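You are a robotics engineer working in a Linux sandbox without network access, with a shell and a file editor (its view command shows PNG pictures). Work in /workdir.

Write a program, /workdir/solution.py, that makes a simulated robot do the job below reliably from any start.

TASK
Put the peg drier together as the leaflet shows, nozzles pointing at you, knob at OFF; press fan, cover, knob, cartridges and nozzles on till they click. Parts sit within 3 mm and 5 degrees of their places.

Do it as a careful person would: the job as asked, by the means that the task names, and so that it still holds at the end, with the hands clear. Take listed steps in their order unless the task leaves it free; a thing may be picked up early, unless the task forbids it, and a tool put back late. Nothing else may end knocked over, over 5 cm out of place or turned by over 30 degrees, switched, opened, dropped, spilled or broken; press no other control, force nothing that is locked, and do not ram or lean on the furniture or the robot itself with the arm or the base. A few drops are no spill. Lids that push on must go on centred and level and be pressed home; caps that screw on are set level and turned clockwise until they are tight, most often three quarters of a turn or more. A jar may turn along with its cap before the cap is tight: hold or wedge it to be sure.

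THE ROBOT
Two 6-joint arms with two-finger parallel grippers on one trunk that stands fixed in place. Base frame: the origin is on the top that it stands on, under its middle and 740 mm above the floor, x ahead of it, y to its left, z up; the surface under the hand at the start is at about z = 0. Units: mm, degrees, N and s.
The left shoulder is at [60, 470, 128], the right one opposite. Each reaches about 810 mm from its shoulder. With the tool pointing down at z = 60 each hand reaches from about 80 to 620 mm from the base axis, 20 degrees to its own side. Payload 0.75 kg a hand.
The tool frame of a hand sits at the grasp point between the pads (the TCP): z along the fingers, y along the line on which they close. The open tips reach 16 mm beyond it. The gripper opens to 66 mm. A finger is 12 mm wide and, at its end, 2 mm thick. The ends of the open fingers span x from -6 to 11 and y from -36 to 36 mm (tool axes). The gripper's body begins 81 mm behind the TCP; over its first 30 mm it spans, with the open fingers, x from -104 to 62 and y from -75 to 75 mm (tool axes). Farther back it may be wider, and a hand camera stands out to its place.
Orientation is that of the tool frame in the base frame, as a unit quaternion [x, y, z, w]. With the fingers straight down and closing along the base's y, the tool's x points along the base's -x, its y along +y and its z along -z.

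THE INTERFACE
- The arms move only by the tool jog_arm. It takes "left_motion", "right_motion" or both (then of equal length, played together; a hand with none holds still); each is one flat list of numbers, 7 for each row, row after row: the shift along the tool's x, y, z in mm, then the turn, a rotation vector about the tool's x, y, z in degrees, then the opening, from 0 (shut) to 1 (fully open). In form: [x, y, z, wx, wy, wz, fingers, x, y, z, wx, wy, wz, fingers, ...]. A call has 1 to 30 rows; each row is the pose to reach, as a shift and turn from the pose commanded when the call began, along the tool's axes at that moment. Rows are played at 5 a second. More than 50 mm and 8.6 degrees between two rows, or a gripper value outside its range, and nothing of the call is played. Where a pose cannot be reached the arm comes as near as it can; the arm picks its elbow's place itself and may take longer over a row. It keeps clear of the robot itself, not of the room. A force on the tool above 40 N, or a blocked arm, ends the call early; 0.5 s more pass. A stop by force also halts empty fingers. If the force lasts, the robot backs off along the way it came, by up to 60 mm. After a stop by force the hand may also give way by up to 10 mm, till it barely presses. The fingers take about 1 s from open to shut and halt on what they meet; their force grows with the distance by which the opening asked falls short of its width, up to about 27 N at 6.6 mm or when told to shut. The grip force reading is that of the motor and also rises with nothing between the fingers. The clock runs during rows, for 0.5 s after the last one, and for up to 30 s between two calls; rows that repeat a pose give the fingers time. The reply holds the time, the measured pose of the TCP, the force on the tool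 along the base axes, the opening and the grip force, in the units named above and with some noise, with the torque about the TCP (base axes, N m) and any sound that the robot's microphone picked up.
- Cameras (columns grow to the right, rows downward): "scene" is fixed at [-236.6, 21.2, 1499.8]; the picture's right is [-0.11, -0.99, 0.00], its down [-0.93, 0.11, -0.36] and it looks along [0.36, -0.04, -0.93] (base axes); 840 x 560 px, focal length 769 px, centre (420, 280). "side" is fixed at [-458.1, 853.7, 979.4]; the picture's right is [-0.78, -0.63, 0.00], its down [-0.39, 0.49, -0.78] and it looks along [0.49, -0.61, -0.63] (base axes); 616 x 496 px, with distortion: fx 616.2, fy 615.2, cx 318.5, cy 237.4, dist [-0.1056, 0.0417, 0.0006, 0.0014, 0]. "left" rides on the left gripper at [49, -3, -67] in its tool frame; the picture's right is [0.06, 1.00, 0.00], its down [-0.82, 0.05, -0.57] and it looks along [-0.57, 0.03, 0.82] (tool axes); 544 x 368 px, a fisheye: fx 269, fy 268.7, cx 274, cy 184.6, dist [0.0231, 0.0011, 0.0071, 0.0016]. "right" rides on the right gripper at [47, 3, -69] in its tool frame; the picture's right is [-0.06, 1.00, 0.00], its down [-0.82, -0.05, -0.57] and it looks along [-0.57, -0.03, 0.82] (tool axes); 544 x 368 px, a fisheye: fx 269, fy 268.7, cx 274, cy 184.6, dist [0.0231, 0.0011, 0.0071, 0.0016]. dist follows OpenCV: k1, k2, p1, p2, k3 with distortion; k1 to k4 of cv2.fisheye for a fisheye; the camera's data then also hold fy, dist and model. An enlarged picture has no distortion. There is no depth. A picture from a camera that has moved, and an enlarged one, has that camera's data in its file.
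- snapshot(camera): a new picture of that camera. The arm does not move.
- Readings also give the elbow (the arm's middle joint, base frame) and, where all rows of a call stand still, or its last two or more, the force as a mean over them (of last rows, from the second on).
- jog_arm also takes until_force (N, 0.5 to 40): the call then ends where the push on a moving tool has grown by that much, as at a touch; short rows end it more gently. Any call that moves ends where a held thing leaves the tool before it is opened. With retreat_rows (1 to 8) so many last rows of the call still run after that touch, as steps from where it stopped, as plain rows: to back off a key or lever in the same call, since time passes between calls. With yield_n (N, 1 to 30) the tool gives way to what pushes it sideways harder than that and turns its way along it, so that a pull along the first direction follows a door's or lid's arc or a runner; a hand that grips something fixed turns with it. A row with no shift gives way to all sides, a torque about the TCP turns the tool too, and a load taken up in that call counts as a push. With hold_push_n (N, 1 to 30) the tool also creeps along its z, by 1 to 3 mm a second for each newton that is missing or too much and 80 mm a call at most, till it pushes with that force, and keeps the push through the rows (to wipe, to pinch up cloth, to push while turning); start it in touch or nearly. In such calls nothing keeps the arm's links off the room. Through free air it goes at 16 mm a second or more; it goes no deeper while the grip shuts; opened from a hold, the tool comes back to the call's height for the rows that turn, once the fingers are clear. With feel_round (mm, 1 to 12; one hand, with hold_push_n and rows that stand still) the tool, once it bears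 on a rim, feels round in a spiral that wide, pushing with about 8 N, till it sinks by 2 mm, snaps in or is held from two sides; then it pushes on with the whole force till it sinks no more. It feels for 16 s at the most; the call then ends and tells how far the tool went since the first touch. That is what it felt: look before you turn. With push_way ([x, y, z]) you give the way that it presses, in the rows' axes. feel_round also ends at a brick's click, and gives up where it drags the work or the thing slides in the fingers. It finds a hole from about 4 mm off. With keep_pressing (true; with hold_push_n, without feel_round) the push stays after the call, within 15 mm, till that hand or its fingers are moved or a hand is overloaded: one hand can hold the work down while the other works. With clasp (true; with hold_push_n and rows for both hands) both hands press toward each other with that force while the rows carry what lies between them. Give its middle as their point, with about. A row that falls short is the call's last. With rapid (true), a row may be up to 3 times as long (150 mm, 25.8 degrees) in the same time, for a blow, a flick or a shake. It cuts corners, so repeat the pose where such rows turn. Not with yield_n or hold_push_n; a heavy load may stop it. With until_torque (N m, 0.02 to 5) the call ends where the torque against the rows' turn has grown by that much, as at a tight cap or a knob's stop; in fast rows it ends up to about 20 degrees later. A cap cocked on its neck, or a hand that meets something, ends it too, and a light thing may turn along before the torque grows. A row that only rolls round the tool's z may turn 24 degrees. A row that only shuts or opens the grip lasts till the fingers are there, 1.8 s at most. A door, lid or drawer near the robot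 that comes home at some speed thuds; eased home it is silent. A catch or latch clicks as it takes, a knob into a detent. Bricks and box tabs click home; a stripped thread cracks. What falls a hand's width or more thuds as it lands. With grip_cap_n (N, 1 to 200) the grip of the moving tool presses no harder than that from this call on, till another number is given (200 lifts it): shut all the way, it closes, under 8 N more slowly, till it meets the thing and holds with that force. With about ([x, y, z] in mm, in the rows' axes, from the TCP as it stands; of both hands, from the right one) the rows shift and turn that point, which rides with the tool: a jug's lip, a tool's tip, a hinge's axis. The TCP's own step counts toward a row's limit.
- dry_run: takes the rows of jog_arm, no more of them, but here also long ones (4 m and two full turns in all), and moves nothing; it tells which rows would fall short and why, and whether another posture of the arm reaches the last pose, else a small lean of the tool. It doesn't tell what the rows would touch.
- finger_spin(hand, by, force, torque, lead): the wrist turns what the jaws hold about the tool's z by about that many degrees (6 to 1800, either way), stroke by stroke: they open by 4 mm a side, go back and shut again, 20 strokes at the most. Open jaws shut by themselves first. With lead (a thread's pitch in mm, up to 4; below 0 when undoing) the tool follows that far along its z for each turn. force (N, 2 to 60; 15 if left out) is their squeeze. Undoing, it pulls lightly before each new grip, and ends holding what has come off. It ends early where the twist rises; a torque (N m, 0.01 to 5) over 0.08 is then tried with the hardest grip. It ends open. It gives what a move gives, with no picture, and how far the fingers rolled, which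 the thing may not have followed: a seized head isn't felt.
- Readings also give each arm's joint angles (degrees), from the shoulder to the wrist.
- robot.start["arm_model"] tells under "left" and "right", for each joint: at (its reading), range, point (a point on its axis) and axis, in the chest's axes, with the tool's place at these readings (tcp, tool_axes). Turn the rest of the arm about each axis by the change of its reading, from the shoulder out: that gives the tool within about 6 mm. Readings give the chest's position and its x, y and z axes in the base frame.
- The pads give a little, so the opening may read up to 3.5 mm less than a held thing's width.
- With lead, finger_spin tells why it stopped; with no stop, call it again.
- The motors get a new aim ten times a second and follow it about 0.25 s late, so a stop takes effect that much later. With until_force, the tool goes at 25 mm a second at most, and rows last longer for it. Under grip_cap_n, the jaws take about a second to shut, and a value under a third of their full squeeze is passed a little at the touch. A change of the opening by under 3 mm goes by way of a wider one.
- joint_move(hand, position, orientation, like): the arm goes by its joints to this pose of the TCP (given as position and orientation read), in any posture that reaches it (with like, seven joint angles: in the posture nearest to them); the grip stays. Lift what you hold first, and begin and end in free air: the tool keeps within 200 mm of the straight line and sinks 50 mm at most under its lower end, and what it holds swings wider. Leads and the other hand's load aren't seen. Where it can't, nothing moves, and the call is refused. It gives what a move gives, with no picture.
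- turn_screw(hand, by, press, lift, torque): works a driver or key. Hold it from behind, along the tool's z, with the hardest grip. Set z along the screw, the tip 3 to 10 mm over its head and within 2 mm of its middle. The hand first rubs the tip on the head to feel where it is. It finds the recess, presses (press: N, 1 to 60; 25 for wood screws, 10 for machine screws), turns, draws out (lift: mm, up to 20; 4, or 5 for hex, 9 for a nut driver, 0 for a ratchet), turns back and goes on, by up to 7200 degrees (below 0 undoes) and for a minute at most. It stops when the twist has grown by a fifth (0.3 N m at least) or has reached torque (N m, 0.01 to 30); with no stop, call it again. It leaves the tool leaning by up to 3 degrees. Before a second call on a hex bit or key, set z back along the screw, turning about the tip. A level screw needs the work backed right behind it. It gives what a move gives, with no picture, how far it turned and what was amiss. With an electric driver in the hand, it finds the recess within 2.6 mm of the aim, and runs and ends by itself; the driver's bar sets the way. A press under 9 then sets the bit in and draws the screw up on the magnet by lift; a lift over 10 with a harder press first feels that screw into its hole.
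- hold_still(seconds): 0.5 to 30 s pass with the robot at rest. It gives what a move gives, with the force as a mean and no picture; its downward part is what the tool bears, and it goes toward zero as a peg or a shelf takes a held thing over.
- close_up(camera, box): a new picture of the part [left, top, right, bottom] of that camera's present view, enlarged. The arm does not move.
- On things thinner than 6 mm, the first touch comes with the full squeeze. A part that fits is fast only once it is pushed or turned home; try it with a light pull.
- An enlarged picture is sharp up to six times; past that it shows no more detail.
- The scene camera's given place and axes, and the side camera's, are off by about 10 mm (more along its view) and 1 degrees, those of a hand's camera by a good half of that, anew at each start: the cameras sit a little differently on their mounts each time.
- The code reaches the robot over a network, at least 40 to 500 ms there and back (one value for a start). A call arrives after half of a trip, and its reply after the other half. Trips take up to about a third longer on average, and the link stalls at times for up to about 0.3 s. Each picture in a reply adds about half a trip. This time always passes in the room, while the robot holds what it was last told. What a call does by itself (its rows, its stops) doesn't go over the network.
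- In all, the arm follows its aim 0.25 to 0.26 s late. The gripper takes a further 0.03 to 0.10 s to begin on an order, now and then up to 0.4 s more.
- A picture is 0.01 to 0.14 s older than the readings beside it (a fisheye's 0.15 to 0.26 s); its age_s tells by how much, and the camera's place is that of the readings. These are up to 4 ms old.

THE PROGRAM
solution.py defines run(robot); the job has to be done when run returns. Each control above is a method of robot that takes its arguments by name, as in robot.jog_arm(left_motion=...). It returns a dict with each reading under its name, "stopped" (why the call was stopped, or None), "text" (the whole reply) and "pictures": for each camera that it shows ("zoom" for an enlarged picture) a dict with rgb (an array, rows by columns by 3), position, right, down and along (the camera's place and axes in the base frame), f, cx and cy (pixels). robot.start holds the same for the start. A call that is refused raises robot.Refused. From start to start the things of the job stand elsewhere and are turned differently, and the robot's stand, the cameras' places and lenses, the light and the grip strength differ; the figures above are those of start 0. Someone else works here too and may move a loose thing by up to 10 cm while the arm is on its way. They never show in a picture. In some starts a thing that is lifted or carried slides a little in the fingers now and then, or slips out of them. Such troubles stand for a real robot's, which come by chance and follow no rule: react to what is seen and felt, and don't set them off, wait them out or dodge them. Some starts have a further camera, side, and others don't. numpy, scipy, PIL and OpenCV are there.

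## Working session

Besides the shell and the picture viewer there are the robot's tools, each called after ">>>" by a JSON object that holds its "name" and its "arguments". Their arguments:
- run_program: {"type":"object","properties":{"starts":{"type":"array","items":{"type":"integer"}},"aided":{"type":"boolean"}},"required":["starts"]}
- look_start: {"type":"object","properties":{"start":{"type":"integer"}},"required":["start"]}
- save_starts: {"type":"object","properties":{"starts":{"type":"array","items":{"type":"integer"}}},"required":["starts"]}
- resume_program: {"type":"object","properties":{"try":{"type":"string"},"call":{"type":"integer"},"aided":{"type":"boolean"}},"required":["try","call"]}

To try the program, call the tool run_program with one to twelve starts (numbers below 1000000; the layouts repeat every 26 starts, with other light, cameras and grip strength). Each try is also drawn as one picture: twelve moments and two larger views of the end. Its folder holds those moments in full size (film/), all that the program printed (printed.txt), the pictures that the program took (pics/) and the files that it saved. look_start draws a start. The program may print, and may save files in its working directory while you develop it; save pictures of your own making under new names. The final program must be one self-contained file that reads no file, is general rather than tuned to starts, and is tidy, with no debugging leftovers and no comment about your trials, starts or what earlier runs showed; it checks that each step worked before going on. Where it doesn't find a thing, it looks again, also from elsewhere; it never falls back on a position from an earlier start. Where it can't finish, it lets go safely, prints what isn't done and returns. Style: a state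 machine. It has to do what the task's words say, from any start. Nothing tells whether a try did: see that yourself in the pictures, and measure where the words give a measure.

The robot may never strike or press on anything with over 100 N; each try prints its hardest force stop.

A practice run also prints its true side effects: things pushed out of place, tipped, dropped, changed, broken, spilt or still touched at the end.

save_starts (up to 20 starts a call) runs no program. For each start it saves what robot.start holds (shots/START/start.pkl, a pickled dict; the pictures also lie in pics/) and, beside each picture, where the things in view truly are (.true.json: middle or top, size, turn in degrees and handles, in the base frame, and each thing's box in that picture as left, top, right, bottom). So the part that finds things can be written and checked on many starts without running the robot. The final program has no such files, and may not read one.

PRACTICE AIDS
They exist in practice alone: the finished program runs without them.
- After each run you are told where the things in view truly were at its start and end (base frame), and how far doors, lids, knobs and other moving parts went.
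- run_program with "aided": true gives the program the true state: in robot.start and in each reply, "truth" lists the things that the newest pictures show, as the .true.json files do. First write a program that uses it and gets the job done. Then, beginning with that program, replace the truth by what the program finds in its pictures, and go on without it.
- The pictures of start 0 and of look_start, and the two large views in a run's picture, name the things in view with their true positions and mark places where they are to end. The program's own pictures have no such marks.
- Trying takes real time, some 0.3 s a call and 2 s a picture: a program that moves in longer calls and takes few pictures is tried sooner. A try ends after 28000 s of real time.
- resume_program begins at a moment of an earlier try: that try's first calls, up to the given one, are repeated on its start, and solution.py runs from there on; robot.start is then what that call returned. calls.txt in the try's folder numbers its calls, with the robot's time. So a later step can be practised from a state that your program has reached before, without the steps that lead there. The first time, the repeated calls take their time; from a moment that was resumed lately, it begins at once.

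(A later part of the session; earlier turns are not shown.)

View /workdir/v/ends_033.png

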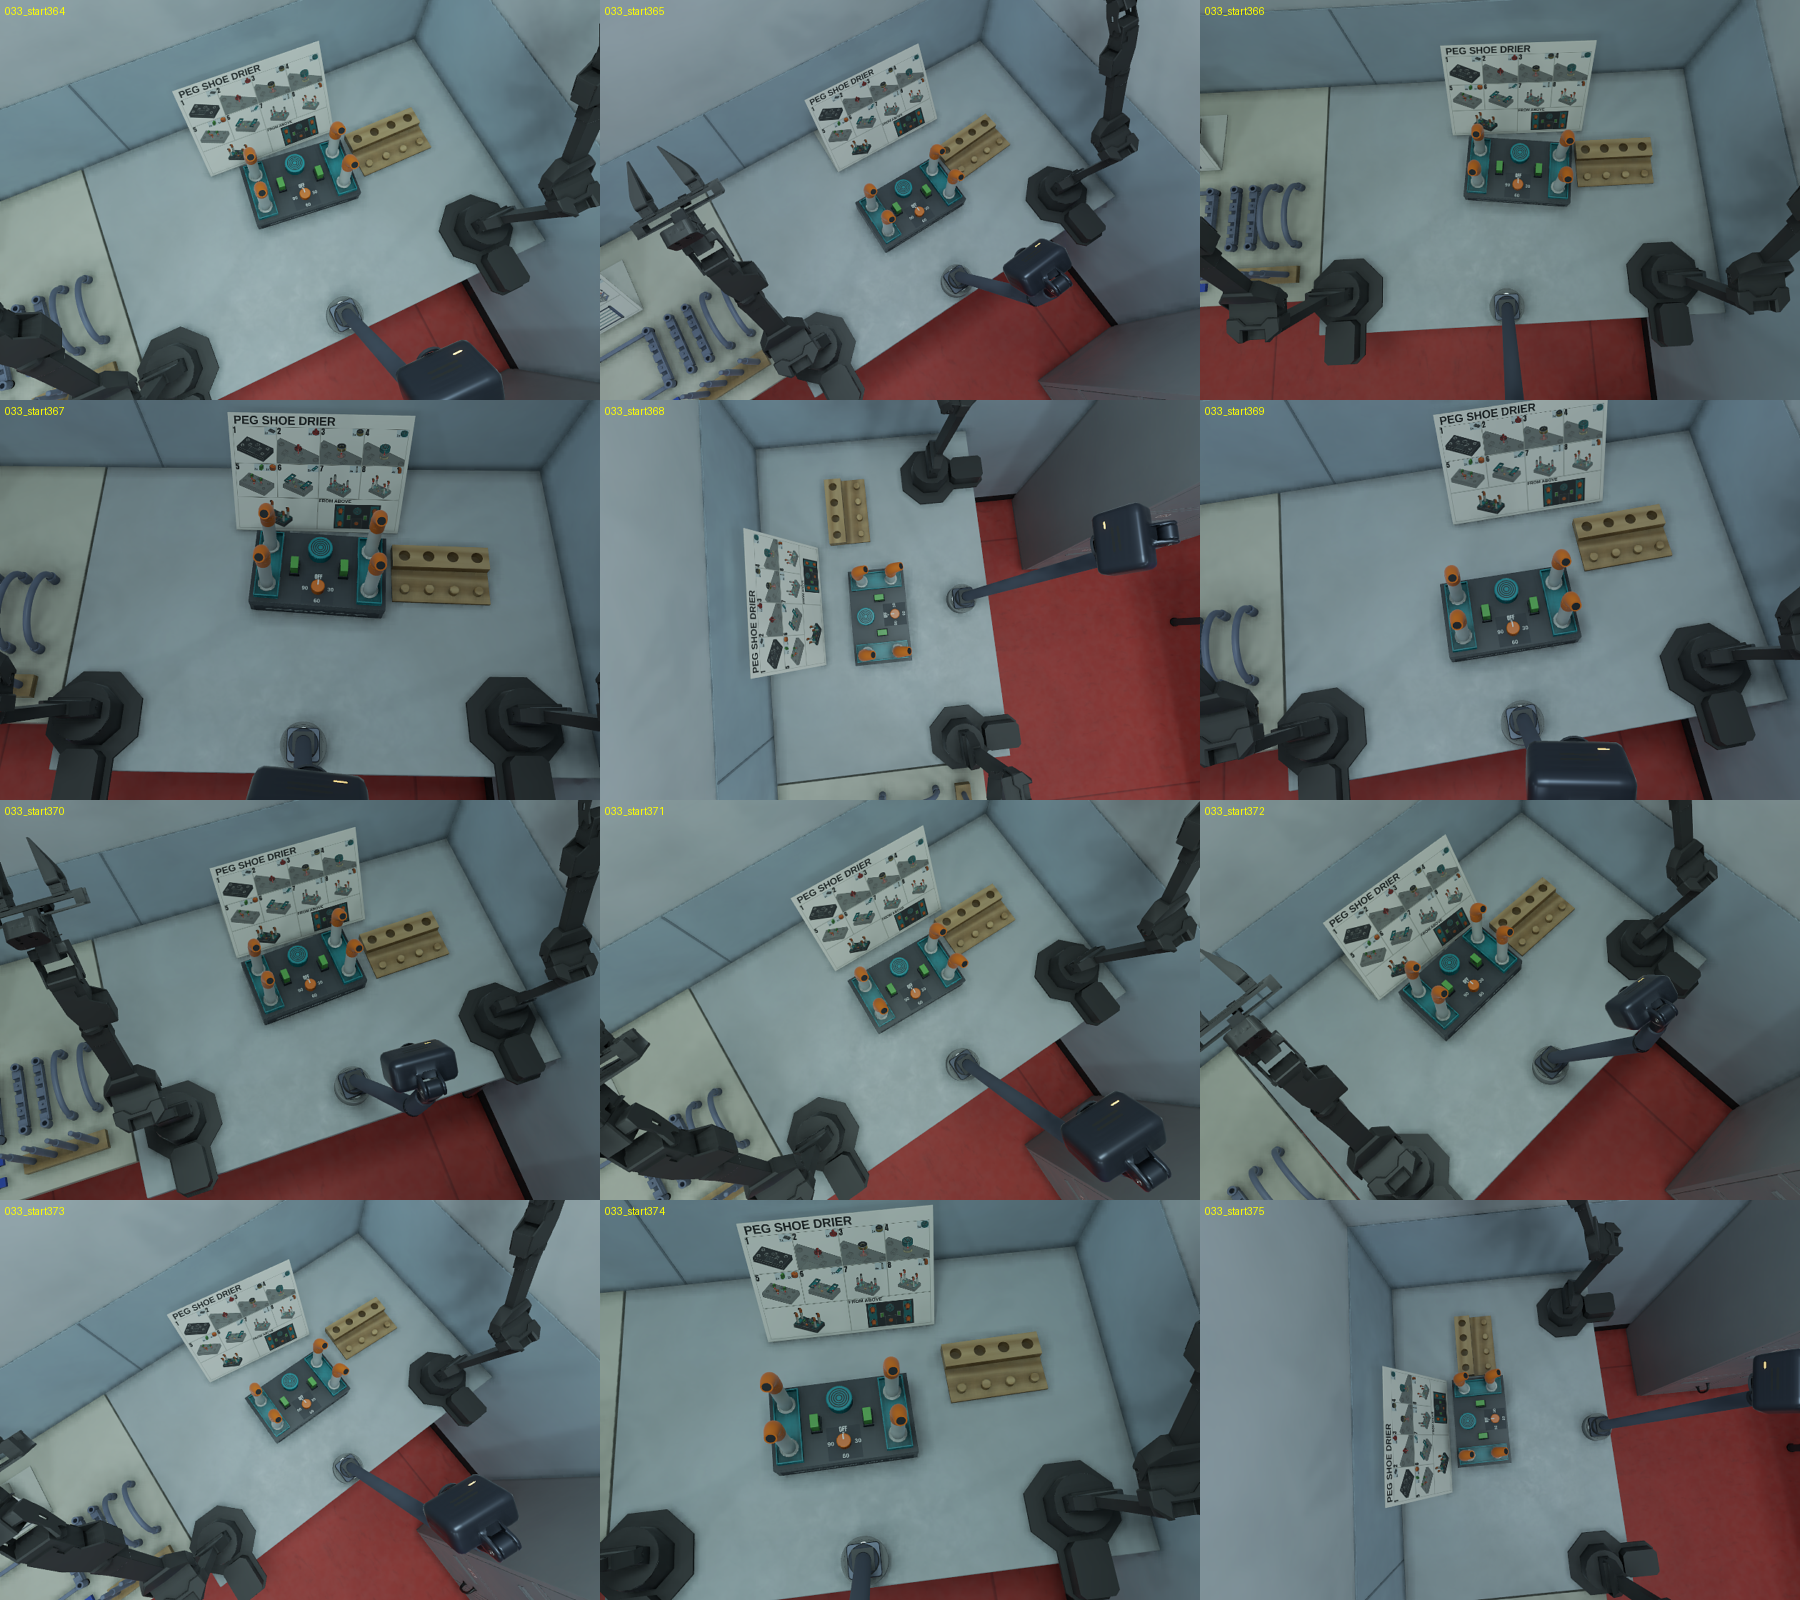

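```bash
cd /workdir && cat dev/ends.py && ls runs | tail -20 && ls runs/* | tail -30 && wc solution.py
```

```text
"""sheet of the large end view of each try: python dev/ends.py RUN"""
import sys,glob
from PIL import Image,ImageDraw
ds=[d for d in sorted(glob.glob(f'/workdir/runs/{sys.argv[1]}_start*')) if glob.glob(d+'/film/*.png') and (len(sys.argv)<3 or d.split('start')[-1] in sys.argv[2:])]
W=Image.new('RGB',(600*3,400*((len(ds)+2)//3)))
for i,d in enumerate(ds):
    im=Image.open(sorted(glob.glob(d+'/film/*.png'))[-1]).convert('RGB').crop((20,0,620,400)); ImageDraw.Draw(im).text((5,5),d.split('/')[-1],fill='yellow')
    W.paste(im,(600*(i%3),400*(i//3)))
W.save(f'/workdir/v/ends_{sys.argv[1]}.png'); print(W.size)
032_start334
032_start335
032_start337
032_start344
032_start345
032_start352
032_start354
032_start39
033_start364
033_start365
033_start366
033_start367
033_start368
033_start369
033_start370
033_start371
033_start372
033_start373
033_start374
033_start375
calls.txt
film
film.png
pics
printed.txt
solution.py

runs/033_start373:
calls.txt
film
film.png
pics
printed.txt
solution.py

runs/033_start374:
calls.txt
film
film.png
pics
printed.txt
solution.py

runs/033_start375:
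calls.txt
film
film.png
pics
printed.txt
solution.py
  2296  13923 116826 solution.py
```

>>> {"name": "run_program", "arguments": {"starts": [376,377,378,379,380,381,382,383,384,385,386,387], "aided": false}}

```text
start 376: the program ran to its end; ended at 1272 s after 978 calls; force stops 0; side effects: none; picture: runs/034_start376/film.png
truly, at the start (base frame, mm): peg drier base middle [391.0, -33.0, 38.0], turned -92.0 degrees; air filter middle [267.0, 258.0, 13.0], turned -86.0 degrees; drip tray middle [443.0, 185.0, 8.0], turned -93.0 degrees; drip tray middle [469.0, 332.0, 8.0], turned -80.0 degrees; riser tube middle [121.0, -44.0, 82.0], turned 101.0 degrees; riser tube middle [290.0, -583.0, 82.0], turned -27.0 degrees; riser tube middle [101.0, -315.0, 82.0], turned 151.0 degrees; riser tube middle [207.0, -323.0, 82.0], turned 7.0 degrees; fan wheel middle [213.0, 75.0, 16.0], turned 77.0 degrees; filter cover middle [363.0, 431.0, 13.0], turned -95.0 degrees; timer knob middle [211.0, -215.0, 10.0], turned -129.0 degrees; scent cartridge middle [538.0, -277.0, 20.0], turned -70.0 degrees; scent cartridge middle [306.0, -387.0, 20.0], turned -104.0 degrees; air nozzle middle [277.0, -305.0, 43.0], turned 40.0 degrees; air nozzle middle [369.0, -317.0, 51.0], turned -101.0 degrees; air nozzle middle [373.0, -381.0, 51.0], turned -78.0 degrees
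truly, at the end (base frame, mm): peg drier base middle [391.0, -32.0, 38.0], turned -92.0 degrees; air filter middle [435.0, -34.0, 68.0], turned 46.0 degrees; drip tray middle [387.0, -153.0, 70.0], turned 89.0 degrees; drip tray middle [395.0, 88.0, 70.0], turned -92.0 degrees; riser tube middle [444.0, 86.0, 124.0], turned 174.0 degrees; riser tube middle [345.0, 89.0, 124.0], turned 120.0 degrees; riser tube middle [337.0, -151.0, 124.0], turned -1.0 degrees; riser tube middle [437.0, -154.0, 124.0], turned -55.0 degrees; fan wheel middle [436.0, -34.0, 58.0], turned 44.0 degrees; filter cover middle [436.0, -34.0, 75.0], turned 98.0 degrees; timer knob middle [339.0, -31.0, 73.0], turned -92.0 degrees; scent cartridge middle [388.0, 26.0, 82.0], turned -92.0 degrees; scent cartridge middle [384.0, -90.0, 82.0], turned 88.0 degrees; air nozzle middle [435.0, 86.0, 230.0], turned -92.0 degrees; air nozzle middle [428.0, -153.0, 230.0], turned -92.0 degrees; air nozzle middle [335.0, 89.0, 230.0], turned -92.0 degrees
The drier is put together.

start 377: the program ran to its end; ended at 1506 s after 1109 calls; force stops 0; side effects: none; picture: runs/034_start377/film.png
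truly, at the start (base frame, mm): peg drier base middle [345.0, 34.0, 38.0], turned -88.0 degrees; air filter middle [225.0, 516.0, 13.0], turned -72.0 degrees; drip tray middle [363.0, 270.0, 8.0], turned -88.0 degrees; drip tray middle [462.0, 411.0, 8.0], turned -88.0 degrees; riser tube middle [231.0, -322.0, 82.0], turned 43.0 degrees; riser tube middle [422.0, -248.0, 90.0], turned -90.0 degrees; riser tube middle [328.0, -527.0, 82.0], turned 128.0 degrees; riser tube middle [508.0, -365.0, 82.0], turned 34.0 degrees; fan wheel middle [169.0, 18.0, 16.0], turned -171.0 degrees; filter cover middle [155.0, 173.0, 13.0], turned -8.0 degrees; timer knob middle [37.0, -127.0, 10.0], turned 142.0 degrees; scent cartridge middle [253.0, -226.0, 20.0], turned 52.0 degrees; scent cartridge middle [88.0, -324.0, 20.0], turned 88.0 degrees; air nozzle middle [327.0, -191.0, 51.0], turned -78.0 degrees; air nozzle middle [318.0, -253.0, 51.0], turned 76.0 degrees; air nozzle middle [328.0, -310.0, 51.0], turned -82.0 degrees
truly, at the end (base frame, mm): peg drier base middle [345.0, 34.0, 38.0], turned -88.0 degrees; air filter middle [390.0, 36.0, 68.0], turned -8.0 degrees; drip tray middle [341.0, 154.0, 70.0], turned -88.0 degrees; drip tray middle [350.0, -86.0, 70.0], turned -87.0 degrees; riser tube middle [390.0, 156.0, 124.0], turned 81.0 degrees; riser tube middle [400.0, -84.0, 124.0], turned -36.0 degrees; riser tube middle [290.0, 152.0, 124.0], turned -88.0 degrees; riser tube middle [300.0, -88.0, 124.0], turned 81.0 degrees; fan wheel middle [390.0, 36.0, 58.0], turned -109.0 degrees; filter cover middle [390.0, 36.0, 75.0], turned -143.0 degrees; timer knob middle [293.0, 32.0, 73.0], turned -87.0 degrees; scent cartridge middle [342.0, -24.0, 82.0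], turned 92.0 degrees; scent cartridge middle [338.0, 91.0, 82.0], turned -88.0 degrees; air nozzle middle [289.0, -88.0, 230.0], turned -87.0 degrees; air nozzle middle [380.0, 156.0, 230.0], turned -89.0 degrees; air nozzle middle [281.0, 151.0, 230.0], turned -87.0 degrees
APPROACH: the knob is not where it was
LINE_UP: stopped in row 3 (left hand): the held thing left the tool; the commanded pose is now the measured one
The drier is put together.

start 378: the program ran to its end; ended at 1292 s after 953 calls; force stops 0; side effects: none; picture: runs/034_start378/film.png
truly, at the start (base frame, mm): peg drier base middle [196.0, -26.0, 38.0], turned -99.0 degrees; air filter middle [229.0, 244.0, 13.0], turned -6.0 degrees; drip tray middle [394.0, 122.0, 8.0], turned -27.0 degrees; drip tray middle [574.0, 320.0, 8.0], turned 84.0 degrees; riser tube middle [570.0, -359.0, 82.0], turned 0.0 degrees; riser tube middle [49.0, -336.0, 82.0], turned 108.0 degrees; riser tube middle [567.0, -452.0, 82.0], turned -172.0 degrees; riser tube middle [442.0, -170.0, 82.0], turned -14.0 degrees; fan wheel middle [108.0, 350.0, 16.0], turned -178.0 degrees; filter cover middle [361.0, 388.0, 13.0], turned -129.0 degrees; timer knob middle [148.0, -234.0, 10.0], turned -178.0 degrees; scent cartridge middle [454.0, -79.0, 20.0], turned -114.0 degrees; scent cartridge middle [240.0, -499.0, 20.0], turned -178.0 degrees; air nozzle middle [259.0, -274.0, 43.0], turned 22.0 degrees; air nozzle middle [370.0, -332.0, 51.0], turned -105.0 degrees; air nozzle middle [370.0, -396.0, 51.0], turned -82.0 degrees
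truly, at the end (base frame, mm): peg drier base middle [196.0, -26.0, 38.0], turned -99.0 degrees; air filter middle [241.0, -33.0, 68.0], turned 136.0 degrees; drip tray middle [214.0, 93.0, 70.0], turned -98.0 degrees; drip tray middle [178.0, -144.0, 70.0], turned 81.0 degrees; riser tube middle [164.0, 100.0, 124.0], turned 96.0 degrees; riser tube middle [227.0, -153.0, 124.0], turned -51.0 degrees; riser tube middle [263.0, 85.0, 124.0], turned -150.0 degrees; riser tube middle [129.0, -137.0, 124.0], turned 23.0 degrees; fan wheel middle [240.0, -33.0, 58.0], turned -3.0 degrees; filter cover middle [240.0, -33.0, 75.0], turned -77.0 degrees; timer knob middle [145.0, -18.0, 73.0], turned -99.0 degrees; scent cartridge middle [182.0, -83.0, 83.0], turned 82.0 degrees; scent cartridge middle [200.0, 32.0, 82.0], turned 82.0 degrees; air nozzle middle [119.0, -135.0, 230.0], turned -98.0 degrees; air nozzle middle [254.0, 86.0, 230.0], turned -98.0 degrees; air nozzle middle [217.0, -151.0, 230.0], turned -98.0 degrees
PICK: the fingers did not shut on the fan
The drier is put together.

start 379: the program ran to its end; ended at 1241 s after 929 calls; force stops 0; side effects: none; picture: runs/034_start379/film.png
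truly, at the start (base frame, mm): peg drier base middle [401.0, -48.0, 38.0], turned -85.0 degrees; air filter middle [421.0, 372.0, 13.0], turned -93.0 degrees; drip tray middle [71.0, 304.0, 8.0], turned -85.0 degrees; drip tray middle [372.0, 233.0, 8.0], turned -167.0 degrees; riser tube middle [542.0, -352.0, 82.0], turned -128.0 degrees; riser tube middle [196.0, -300.0, 82.0], turned 73.0 degrees; riser tube middle [554.0, -498.0, 82.0], turned 135.0 degrees; riser tube middle [371.0, -568.0, 82.0], turned 151.0 degrees; fan wheel middle [177.0, 125.0, 16.0], turned -117.0 degrees; filter cover middle [213.0, 20.0, 13.0], turned 21.0 degrees; timer knob middle [116.0, -130.0, 10.0], turned -76.0 degrees; scent cartridge middle [292.0, -270.0, 20.0], turned 102.0 degrees; scent cartridge middle [201.0, -372.0, 20.0], turned -108.0 degrees; air nozzle middle [178.0, -133.0, 43.0], turned 164.0 degrees; air nozzle middle [370.0, -332.0, 51.0], turned -105.0 degrees; air nozzle middle [310.0, -415.0, 43.0], turned 65.0 degrees
truly, at the end (base frame, mm): peg drier base middle [401.0, -48.0, 38.0], turned -85.0 degrees; air filter middle [446.0, -44.0, 68.0], turned 136.0 degrees; drip tray middle [392.0, 72.0, 70.0], turned 95.0 degrees; drip tray middle [412.0, -167.0, 70.0], turned 95.0 degrees; riser tube middle [441.0, 76.0, 124.0], turned -50.0 degrees; riser tube middle [362.0, -172.0, 124.0], turned 17.0 degrees; riser tube middle [461.0, -163.0, 124.0], turned 169.0 degrees; riser tube middle [341.0, 68.0, 124.0], turned -69.0 degrees; fan wheel middle [446.0, -44.0, 58.0], turned -145.0 degrees; filter cover middle [446.0, -44.0, 75.0], turned -5.0 degrees; timer knob middle [349.0, -52.0, 73.0], turned -86.0 degrees; scent cartridge middle [401.0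, -106.0, 82.0], turned 95.0 degrees; scent cartridge middle [391.0, 10.0, 83.0], turned 94.0 degrees; air nozzle middle [431.0, 75.0, 230.0], turned -84.0 degrees; air nozzle middle [331.0, 67.0, 230.0], turned -84.0 degrees; air nozzle middle [451.0, -164.0, 230.0], turned -85.0 degrees
The drier is put together.

start 380: the program ran to its end; ended at 370 s after 403 calls; force stops 0; side effects: none; picture: runs/034_start380/film.png
truly, at the start (base frame, mm): peg drier base middle [395.0, -8.0, 38.0], turned -88.0 degrees; air filter middle [159.0, 313.0, 13.0], turned 142.0 degrees; drip tray middle [506.0, 231.0, 8.0], turned 90.0 degrees; drip tray middle [353.0, 404.0, 8.0], turned -156.0 degrees; riser tube middle [235.0, -548.0, 82.0], turned 37.0 degrees; riser tube middle [219.0, -158.0, 82.0], turned -179.0 degrees; riser tube middle [651.0, -351.0, 82.0], turned -151.0 degrees; riser tube middle [231.0, -286.0, 82.0], turned -21.0 degrees; fan wheel middle [226.0, -64.0, 16.0], turned -18.0 degrees; filter cover middle [286.0, 222.0, 13.0], turned -49.0 degrees; timer knob middle [302.0, -261.0, 10.0], turned -41.0 degrees; scent cartridge middle [401.0, -572.0, 20.0], turned -117.0 degrees; scent cartridge middle [303.0, -510.0, 20.0], turned 61.0 degrees; air nozzle middle [370.0, -277.0, 51.0], turned -78.0 degrees; air nozzle middle [370.0, -332.0, 51.0], turned -105.0 degrees; air nozzle middle [370.0, -396.0, 51.0], turned -82.0 degrees
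truly, at the end (base frame, mm): peg drier base middle [395.0, -8.0, 38.0], turned -88.0 degrees; air filter middle [159.0, 313.0, 13.0], turned 142.0 degrees; drip tray middle [506.0, 231.0, 8.0], turned 90.0 degrees; drip tray middle [353.0, 404.0, 8.0], turned -156.0 degrees; riser tube middle [235.0, -548.0, 82.0], turned 37.0 degrees; riser tube middle [219.0, -158.0, 82.0], turned -179.0 degrees; riser tube middle [651.0, -351.0, 82.0], turned -151.0 degrees; riser tube middle [231.0, -286.0, 82.0], turned -21.0 degrees; fan wheel middle [226.0, -64.0, 16.0], turned -18.0 degrees; filter cover middle [286.0, 222.0, 13.0], turned -49.0 degrees; timer knob middle [302.0, -261.0, 10.0], turned -41.0 degrees; scent cartridge middle [401.0, -572.0, 20.0], turned -117.0 degrees; scent cartridge middle [303.0, -510.0, 20.0], turned 61.0 degrees; air nozzle middle [370.0, -277.0, 51.0], turned -78.0 degrees; air nozzle middle [370.0, -332.0, 51.0], turned -105.0 degrees; air nozzle middle [370.0, -396.0, 51.0], turned -82.0 degrees
CALIBRATE: the leaflet was not found
CALIBRATE: the leaflet was not found
CALIBRATE: the leaflet was not found
CALIBRATE: the leaflet was not found
CALIBRATE: the leaflet was not found
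CALIBRATE: the leaflet was not found
CALIBRATE: the leaflet was not found
CALIBRATE: the leaflet was not found
CALIBRATE: the leaflet was not found
CALIBRATE: the leaflet was not found
CALIBRATE: the leaflet was not found
CALIBRATE: the leaflet was not found
CALIBRATE: the leaflet was not found
CALIBRATE: the leaflet was not found
CALIBRATE: the leaflet was not found
CALIBRATE: the leaflet was not found
CALIBRATE: the leaflet was not found
CALIBRATE: the leaflet was not found
CALIBRATE: the leaflet was not found
CALIBRATE: the leaflet was not found
CALIBRATE: the leaflet was not found
CALIBRATE: the leaflet was not found
CALIBRATE: the leaflet was not found
CALIBRATE: the leaflet was not found
CALIBRATE: the leaflet was not found
CALIBRATE: the leaflet was not found
CALIBRATE: the leaflet was not found
CALIBRATE: the leaflet was not found
CALIBRATE: the leaflet was not found
CALIBRATE: the leaflet was not found
CALIBRATE: the leaflet was not found
CALIBRATE: the leaflet was not found
CALIBRATE: the leaflet was not found
CALIBRATE: the leaflet was not found
CALIBRATE: the leaflet was not found
CALIBRATE: the leaflet was not found
CALIBRATE: the leaflet was not found
CALIBRATE: the leaflet was not found
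CALIBRATE: the leaflet was not found
CALIBRATE: the leaflet was not found
Not done: fan, filter, cover, cartridge, cartridge, knob, tray, tray, tube, tube, tube, tube, nozzle, nozzle, nozzle, nozzle

start 381: the program ran to its end; ended at 1726 s after 1068 calls; force stops 0; side effects: none; picture: runs/034_start381/film.png
truly, at the start (base frame, mm): peg drier base middle [329.0, -16.0, 38.0], turned 4.0 degrees; air filter middle [229.0, 189.0, 13.0], turned -176.0 degrees; drip tray middle [415.0, 157.0, 8.0], turned -89.0 degrees; drip tray middle [536.0, 337.0, 8.0], turned 71.0 degrees; riser tube middle [521.0, -539.0, 82.0], turned -33.0 degrees; riser tube middle [279.0, -201.0, 82.0], turned -6.0 degrees; riser tube middle [663.0, -312.0, 82.0], turned 42.0 degrees; riser tube middle [340.0, -533.0, 82.0], turned -88.0 degrees; fan wheel middle [363.0, 265.0, 16.0], turned 49.0 degrees; filter cover middle [104.0, 212.0, 13.0], turned -136.0 degrees; timer knob middle [226.0, -313.0, 10.0], turned -156.0 degrees; scent cartridge middle [237.0, -453.0, 20.0], turned 179.0 degrees; scent cartridge middle [600.0, -268.0, 20.0], turned 82.0 degrees; air nozzle middle [372.0, -173.0, 43.0], turned 121.0 degrees; air nozzle middle [287.0, -317.0, 15.0], turned -64.0 degrees; air nozzle middle [364.0, -401.0, 51.0], turned -78.0 degrees
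truly, at the end (base frame, mm): peg drier base middle [283.0, 30.0, 38.0], turned -91.0 degrees; air filter middle [327.0, 30.0, 68.0], turned 154.0 degrees; drip tray middle [285.0, 150.0, 70.0], turned 89.0 degrees; drip tray middle [282.0, -89.0, 70.0], turned -90.0 degrees; riser tube middle [231.0, -89.0, 124.0], turned 43.0 degrees; riser tube middle [331.0, -90.0, 124.0], turned 9.0 degrees; riser tube middle [334.0, 150.0, 124.0], turned -110.0 degrees; riser tube middle [234.0, 151.0, 124.0], turned 77.0 degrees; fan wheel middle [328.0, 30.0, 58.0], turned -39.0 degrees; filter cover middle [328.0, 30.0, 75.0], turned -77.0 degrees; timer knob middle [231.0, 31.0, 73.0], turned -92.0 degrees; scent cartridge middle [277.0, -28.0, 82.0], turned 90.0 degrees; scent cartridge middle [278.0, 88.0, 82.0], turned 89.0 degrees; air nozzle middle [321.0, -90.0, 230.0], turned -92.0 degrees; air nozzle middle [323.0, 149.0, 230.0], turned -90.0 degrees; air nozzle middle [221.0, -89.0, 230.0], turned -91.0 degrees
The drier is put together.

start 382: the program ran to its end; ended at 1892 s after 1282 calls; force stops 0; side effects: none; picture: runs/034_start382/film.png
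truly, at the start (base frame, mm): peg drier base middle [390.0, 31.0, 38.0], turned 103.0 degrees; air filter middle [545.0, 387.0, 13.0], turned 161.0 degrees; drip tray middle [92.0, 194.0, 8.0], turned -56.0 degrees; drip tray middle [363.0, 342.0, 8.0], turned -12.0 degrees; riser tube middle [562.0, -353.0, 82.0], turned 2.0 degrees; riser tube middle [492.0, -168.0, 48.0], turned 164.0 degrees; riser tube middle [581.0, -457.0, 82.0], turned -102.0 degrees; riser tube middle [188.0, -367.0, 82.0], turned -142.0 degrees; fan wheel middle [217.0, 401.0, 16.0], turned -166.0 degrees; filter cover middle [214.0, 33.0, 13.0], turned -178.0 degrees; timer knob middle [232.0, -225.0, 10.0], turned 127.0 degrees; scent cartridge middle [186.0, -148.0, 20.0], turned 10.0 degrees; scent cartridge middle [541.0, -549.0, 20.0], turned 74.0 degrees; air nozzle middle [240.0, -258.0, 15.0], turned -30.0 degrees; air nozzle middle [285.0, -353.0, 43.0], turned 94.0 degrees; air nozzle middle [370.0, -396.0, 51.0], turned -82.0 degrees
truly, at the end (base frame, mm): peg drier base middle [311.0, 34.0, 38.0], turned -90.0 degrees; air filter middle [356.0, 34.0, 68.0], turned -173.0 degrees; drip tray middle [312.0, 154.0, 70.0], turned 90.0 degrees; drip tray middle [311.0, -85.0, 70.0], turned -90.0 degrees; riser tube middle [360.0, -86.0, 124.0], turned 32.0 degrees; riser tube middle [262.0, 155.0, 124.0], turned 154.0 degrees; riser tube middle [361.0, 154.0, 124.0], turned -19.0 degrees; riser tube middle [260.0, -86.0, 124.0], turned 129.0 degrees; fan wheel middle [356.0, 34.0, 58.0], turned -144.0 degrees; filter cover middle [356.0, 34.0, 75.0], turned 31.0 degrees; timer knob middle [259.0, 35.0, 73.0], turned -91.0 degrees; scent cartridge middle [305.0, -24.0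, 82.0], turned 89.0 degrees; scent cartridge middle [306.0, 92.0, 83.0], turned -90.0 degrees; air nozzle middle [250.0, -86.0, 230.0], turned -91.0 degrees; air nozzle middle [351.0, 154.0, 230.0], turned -91.0 degrees; air nozzle middle [350.0, -86.0, 230.0], turned -91.0 degrees
APPROACH: the fan is not where it was
LINE_UP: the seat for the tube is not where it was
The drier is put together.

start 383: the program ran to its end; ended at 1282 s after 946 calls; force stops 0; side effects: none; picture: runs/034_start383/film.png
truly, at the start (base frame, mm): peg drier base middle [344.0, 8.0, 38.0], turned -93.0 degrees; air filter middle [465.0, 380.0, 13.0], turned -101.0 degrees; drip tray middle [312.0, 289.0, 8.0], turned -123.0 degrees; drip tray middle [292.0, 431.0, 8.0], turned -101.0 degrees; riser tube middle [540.0, -297.0, 82.0], turned 112.0 degrees; riser tube middle [360.0, -466.0, 82.0], turned -177.0 degrees; riser tube middle [361.0, -222.0, 90.0], turned -86.0 degrees; riser tube middle [424.0, -526.0, 82.0], turned -90.0 degrees; fan wheel middle [145.0, 48.0, 16.0], turned 69.0 degrees; filter cover middle [150.0, 267.0, 13.0], turned 111.0 degrees; timer knob middle [114.0, -225.0, 10.0], turned 148.0 degrees; scent cartridge middle [186.0, -305.0, 20.0], turned -11.0 degrees; scent cartridge middle [624.0, -328.0, 20.0], turned -112.0 degrees; air nozzle middle [187.0, -106.0, 43.0], turned -4.0 degrees; air nozzle middle [273.0, -223.0, 43.0], turned 55.0 degrees; air nozzle middle [326.0, -333.0, 51.0], turned -82.0 degrees
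truly, at the end (base frame, mm): peg drier base middle [344.0, 8.0, 38.0], turned -93.0 degrees; air filter middle [390.0, 5.0, 68.0], turned -31.0 degrees; drip tray middle [352.0, 128.0, 70.0], turned 87.0 degrees; drip tray middle [338.0, -111.0, 70.0], turned 87.0 degrees; riser tube middle [288.0, -108.0, 124.0], turned 155.0 degrees; riser tube middle [401.0, 126.0, 124.0], turned -60.0 degrees; riser tube middle [387.0, -114.0, 124.0], turned -89.0 degrees; riser tube middle [302.0, 131.0, 124.0], turned 42.0 degrees; fan wheel middle [389.0, 6.0, 58.0], turned 156.0 degrees; filter cover middle [389.0, 6.0, 75.0], turned -102.0 degrees; timer knob middle [293.0, 11.0, 73.0], turned -94.0 degrees; scent cartridge middle [336.0, -49.0, 82.0], turned 87.0 degrees; scent cartridge middle [343.0, 67.0, 82.0], turned -93.0 degrees; air nozzle middle [391.0, 126.0, 230.0], turned -94.0 degrees; air nozzle middle [377.0, -114.0, 230.0], turned -93.0 degrees; air nozzle middle [278.0, -108.0, 230.0], turned -93.0 degrees
The drier is put together.

start 384: the program ran to its end; ended at 1586 s after 1074 calls; force stops 0; side effects: none; picture: runs/034_start384/film.png
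truly, at the start (base frame, mm): peg drier base middle [328.0, -65.0, 38.0], turned -178.0 degrees; air filter middle [288.0, 223.0, 13.0], turned 62.0 degrees; drip tray middle [372.0, 108.0, 8.0], turned 99.0 degrees; drip tray middle [322.0, 376.0, 8.0], turned -44.0 degrees; riser tube middle [237.0, -223.0, 82.0], turned 82.0 degrees; riser tube middle [680.0, -379.0, 82.0], turned 137.0 degrees; riser tube middle [65.0, -295.0, 82.0], turned -50.0 degrees; riser tube middle [401.0, -448.0, 90.0], turned 144.0 degrees; fan wheel middle [196.0, 135.0, 16.0], turned 27.0 degrees; filter cover middle [142.0, 249.0, 13.0], turned -172.0 degrees; timer knob middle [85.0, -142.0, 10.0], turned -58.0 degrees; scent cartridge middle [325.0, -476.0, 20.0], turned 150.0 degrees; scent cartridge middle [178.0, -401.0, 20.0], turned -39.0 degrees; air nozzle middle [383.0, -261.0, 51.0], turned 74.0 degrees; air nozzle middle [184.0, -338.0, 43.0], turned 134.0 degrees; air nozzle middle [319.0, -404.0, 43.0], turned -4.0 degrees
truly, at the end (base frame, mm): peg drier base middle [347.0, -13.0, 38.0], turned -90.0 degrees; air filter middle [392.0, -12.0, 68.0], turned 128.0 degrees; drip tray middle [347.0, 107.0, 70.0], turned -89.0 degrees; drip tray middle [348.0, -132.0, 70.0], turned -90.0 degrees; riser tube middle [296.0, 106.0, 124.0], turned 29.0 degrees; riser tube middle [396.0, 107.0, 124.0], turned 154.0 degrees; riser tube middle [297.0, -133.0, 124.0], turned -169.0 degrees; riser tube middle [398.0, -133.0, 124.0], turned -170.0 degrees; fan wheel middle [392.0, -13.0, 58.0], turned -126.0 degrees; filter cover middle [392.0, -13.0, 75.0], turned -79.0 degrees; timer knob middle [295.0, -13.0, 73.0], turned -91.0 degrees; scent cartridge middle [342.0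, 45.0, 82.0], turned 90.0 degrees; scent cartridge middle [342.0, -71.0, 83.0], turned 90.0 degrees; air nozzle middle [286.0, 106.0, 230.0], turned -91.0 degrees; air nozzle middle [388.0, -133.0, 230.0], turned -90.0 degrees; air nozzle middle [387.0, 107.0, 231.0], turned -90.0 degrees
SET_DOWN: stopped in row 9 (left hand): the held thing left the tool; the commanded pose is now the measured one
PICK: the fingers did not shut on the cover
The drier is put together.

start 385: the program ran to its end; ended at 1320 s after 826 calls; force stops 0; side effects: none; picture: runs/034_start385/film.png
truly, at the start (base frame, mm): peg drier base middle [223.0, -6.0, 38.0], turned -91.0 degrees; air filter middle [263.0, 487.0, 13.0], turned 103.0 degrees; drip tray middle [436.0, 287.0, 8.0], turned 28.0 degrees; drip tray middle [162.0, 294.0, 8.0], turned 67.0 degrees; riser tube middle [461.0, -45.0, 82.0], turned -107.0 degrees; riser tube middle [590.0, -406.0, 82.0], turned 83.0 degrees; riser tube middle [250.0, -319.0, 82.0], turned -170.0 degrees; riser tube middle [213.0, -477.0, 82.0], turned 145.0 degrees; fan wheel middle [296.0, 350.0, 16.0], turned -100.0 degrees; filter cover middle [434.0, 38.0, 13.0], turned 65.0 degrees; timer knob middle [303.0, -231.0, 10.0], turned -77.0 degrees; scent cartridge middle [541.0, -348.0, 20.0], turned -25.0 degrees; scent cartridge middle [300.0, -450.0, 20.0], turned -65.0 degrees; air nozzle middle [473.0, -161.0, 43.0], turned -29.0 degrees; air nozzle middle [319.0, -318.0, 43.0], turned 90.0 degrees; air nozzle middle [370.0, -396.0, 51.0], turned -82.0 degrees
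truly, at the end (base frame, mm): peg drier base middle [223.0, -6.0, 38.0], turned -91.0 degrees; air filter middle [269.0, -7.0, 68.0], turned 57.0 degrees; drip tray middle [226.0, 114.0, 70.0], turned 89.0 degrees; drip tray middle [221.0, -126.0, 70.0], turned 89.0 degrees; riser tube middle [176.0, 115.0, 124.0], turned -77.0 degrees; riser tube middle [276.0, 112.0, 124.0], turned 111.0 degrees; riser tube middle [271.0, -127.0, 124.0], turned -97.0 degrees; riser tube middle [171.0, -125.0, 124.0], turned 98.0 degrees; fan wheel middle [268.0, -7.0, 58.0], turned -147.0 degrees; filter cover middle [268.0, -7.0, 75.0], turned -43.0 degrees; timer knob middle [171.0, -5.0, 73.0], turned -91.0 degrees; scent cartridge middle [220.0, 52.0, 82.0], turned 88.0 degrees; scent cartridge middle [217.0, -64.0, 83.0], turned -90.0 degrees; air nozzle middle [161.0, -125.0, 230.0], turned -91.0 degrees; air nozzle middle [166.0, 115.0, 230.0], turned -92.0 degrees; air nozzle middle [261.0, -127.0, 230.0], turned -93.0 degrees
The drier is put together.

start 386: the program ran to its end; ended at 1338 s after 920 calls; force stops 0; side effects: none; picture: runs/034_start386/film.png
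truly, at the start (base frame, mm): peg drier base middle [284.0, -40.0, 38.0], turned -90.0 degrees; air filter middle [168.0, 291.0, 13.0], turned 96.0 degrees; drip tray middle [556.0, 362.0, 8.0], turned -109.0 degrees; drip tray middle [196.0, 189.0, 8.0], turned -88.0 degrees; riser tube middle [593.0, -518.0, 82.0], turned -130.0 degrees; riser tube middle [546.0, -280.0, 82.0], turned -16.0 degrees; riser tube middle [186.0, -353.0, 82.0], turned 26.0 degrees; riser tube middle [323.0, -484.0, 18.0], turned -144.0 degrees; fan wheel middle [470.0, 18.0, 16.0], turned 103.0 degrees; filter cover middle [391.0, 225.0, 13.0], turned -9.0 degrees; timer knob middle [133.0, -182.0, 10.0], turned 88.0 degrees; scent cartridge middle [464.0, -567.0, 20.0], turned 25.0 degrees; scent cartridge middle [642.0, -290.0, 20.0], turned 174.0 degrees; air nozzle middle [380.0, -249.0, 51.0], turned 82.0 degrees; air nozzle middle [220.0, -250.0, 43.0], turned -117.0 degrees; air nozzle middle [300.0, -366.0, 43.0], turned 92.0 degrees
truly, at the end (base frame, mm): peg drier base middle [284.0, -40.0, 38.0], turned -90.0 degrees; air filter middle [329.0, -39.0, 68.0], turned -109.0 degrees; drip tray middle [285.0, -160.0, 70.0], turned 91.0 degrees; drip tray middle [285.0, 80.0, 70.0], turned -90.0 degrees; riser tube middle [334.0, 80.0, 124.0], turned -22.0 degrees; riser tube middle [234.0, 81.0, 124.0], turned 16.0 degrees; riser tube middle [334.0, -160.0, 124.0], turned -79.0 degrees; riser tube middle [234.0, -160.0, 124.0], turned -147.0 degrees; fan wheel middle [329.0, -40.0, 58.0], turned 149.0 degrees; filter cover middle [329.0, -40.0, 75.0], turned -114.0 degrees; timer knob middle [232.0, -40.0, 73.0], turned -89.0 degrees; scent cartridge middle [279.0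, 18.0, 82.0], turned 90.0 degrees; scent cartridge middle [279.0, -98.0, 82.0], turned 89.0 degrees; air nozzle middle [324.0, -159.0, 230.0], turned -91.0 degrees; air nozzle middle [224.0, -160.0, 230.0], turned -90.0 degrees; air nozzle middle [324.0, 80.0, 230.0], turned -89.0 degrees
PICK: stopped in row 6 (left hand): the held thing left the tool; the commanded pose is now the measured one
The drier is put together.

start 387: the program ran to its end; ended at 1764 s after 1261 calls; force stops 0; side effects: none; picture: runs/034_start387/film.png
truly, at the start (base frame, mm): peg drier base middle [359.0, -48.0, 38.0], turned -90.0 degrees; air filter middle [221.0, 377.0, 13.0], turned -175.0 degrees; drip tray middle [421.0, 176.0, 8.0], turned -91.0 degrees; drip tray middle [410.0, 425.0, 8.0], turned 3.0 degrees; riser tube middle [598.0, -426.0, 82.0], turned -178.0 degrees; riser tube middle [527.0, -365.0, 82.0], turned -61.0 degrees; riser tube middle [339.0, -567.0, 82.0], turned 148.0 degrees; riser tube middle [506.0, -558.0, 18.0], turned 40.0 degrees; fan wheel middle [266.0, 154.0, 16.0], turned -98.0 degrees; filter cover middle [159.0, 32.0, 13.0], turned -114.0 degrees; timer knob middle [106.0, -127.0, 10.0], turned 18.0 degrees; scent cartridge middle [181.0, -90.0, 20.0], turned -67.0 degrees; scent cartridge middle [172.0, -363.0, 20.0], turned -5.0 degrees; air nozzle middle [208.0, -242.0, 15.0], turned -40.0 degrees; air nozzle middle [332.0, -339.0, 51.0], turned -105.0 degrees; air nozzle middle [332.0, -403.0, 51.0], turned -82.0 degrees
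truly, at the end (base frame, mm): peg drier base middle [359.0, -48.0, 38.0], turned -90.0 degrees; air filter middle [404.0, -48.0, 68.0], turned -39.0 degrees; drip tray middle [358.0, -168.0, 70.0], turned 90.0 degrees; drip tray middle [360.0, 73.0, 70.0], turned -90.0 degrees; riser tube middle [310.0, 73.0, 124.0], turned -149.0 degrees; riser tube middle [409.0, 72.0, 124.0], turned 45.0 degrees; riser tube middle [408.0, -168.0, 124.0], turned -91.0 degrees; riser tube middle [308.0, -167.0, 124.0], turned 70.0 degrees; fan wheel middle [404.0, -48.0, 58.0], turned -51.0 degrees; filter cover middle [404.0, -48.0, 75.0], turned -147.0 degrees; timer knob middle [307.0, -47.0, 73.0], turned -91.0 degrees; scent cartridge middle [354.0, 10.0, 82.0], turned -91.0 degrees; scent cartridge middle [353.0, -106.0, 82.0], turned 90.0 degrees; air nozzle middle [298.0, -167.0, 230.0], turned -93.0 degrees; air nozzle middle [398.0, -168.0, 230.0], turned -91.0 degrees; air nozzle middle [299.0, 72.0, 230.0], turned -89.0 degrees
The drier is put together.
```

```bash
cd /workdir && ls runs/034_start380/pics | head -30 && ls runs/034_start380/pics | wc -l && head -40 runs/034_start380/calls.txt | cut -c1-200 && ls src dev && cat build.py
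```

```text
000_left.json
000_left.png
000_right.json
000_right.png
000_scene.json
000_scene.png
000_side.json
000_side.png
008_zoom.json
008_zoom.png
009_zoom.json
009_zoom.png
010_zoom.json
010_zoom.png
011_zoom.json
011_zoom.png
012_zoom.json
012_zoom.png
013_zoom.json
013_zoom.png
019_zoom.json
019_zoom.png
020_zoom.json
020_zoom.png
021_zoom.json
021_zoom.png
022_zoom.json
022_zoom.png
024_zoom.json
024_zoom.png
488
1 0.9 s joint_move
2 1.9 s joint_move
3 7.4 s jog_arm
4 13.1 s jog_arm
5 14.2 s joint_move
6 14.7 s close_up
7 15.4 s close_up
8 15.9 s close_up
9 16.5 s close_up
10 17.0 s close_up
11 17.5 s close_up
12 20.1 s joint_move
13 21.1 s joint_move
14 22.1 s joint_move
15 23.2 s joint_move
16 23.8 s close_up
17 24.4 s close_up
18 24.8 s close_up
19 25.4 s close_up
20 25.9 s close_up
21 26.4 s close_up
22 28.9 s joint_move
23 29.9 s joint_move
24 30.9 s joint_move
25 32.0 s joint_move
26 32.5 s close_up
27 33.0 s close_up
28 33.5 s close_up
29 34.0 s close_up
30 34.5 s close_up
31 35.1 s close_up
32 37.8 s joint_move
33 38.8 s joint_move
34 39.8 s joint_move
35 40.8 s joint_move
36 41.4 s close_up
37 42.0 s close_up
38 42.5 s close_up
39 43.0 s close_up
40 43.5 s close_up
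dev:
__pycache__
body.py
body2.py
body3.py
brief.py
cal.pkl
cal.py
calls.py
camdiff.py
chk.py
dbg.py
drops.py
ed.py
ends.py
endstat.py
ent.py
expo.py
fake.py
filt.py
fitstat.py
fuzz.sh
harness.py
hid.py
id1.py
id10.py
id2.py
id3.py
id4.py
id5.py
id6.py
id7.py
id8.py
id9.py
jumps.py
k0.py
laterr.py
laterr2.py
lib.py
lie.py
lint.py
m1.py
m2.py
m3.py
m4.py
m5.py
m6.py
m7.py
m8.py
m9.py
mkworld.py
noz.py
noz2.py
noz3.py
nozba.py
nozp.npy
odd.py
ov.py
p1.py
p2.py
p3.py
p4.py
pecks.py
ph.py
ph2.py
ph3.py
ph4.py
ph_0.pkl
ph_1.pkl
ph_cases.pkl
plan_test.py
plot.py
replay.py
resid.py
room.py
roomstat.py
sh.py
src_ctx10
src_ctx6
src_ctx7
sv.py
t1.pkl
t1.py
t10.py
t11.py
t12.py
t13.py
t2.py
t3.py
t4.py
t5.py
t6.py
t7.py
t8.py
t9.py
tb.py
v0.py
worlds
x1.py
x2.py
x3.py
x4.py
x5.py

src:
a_geometry.py
b_models.py
c_vision.py
d_arm.py
e_survey.py
f_plan.py
g_calibration.py
h_job.py
import sys,glob
src=''.join(open(f).read() for f in sorted(glob.glob('/workdir/src/*.py')))
open('/workdir/dev/lib.py','w').write(src)
if len(sys.argv)>1:
    if sys.argv[1]=='final': open('/workdir/solution.py','w').write(src)
    else: open('/workdir/solution.py','w').write(src+'\n\n'+open('/workdir/dev/harness.py').read()+'\n\n'+''.join(open(f'/workdir/dev/{a}.py').read() for a in sys.argv[1:] if a!='dev'))
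```

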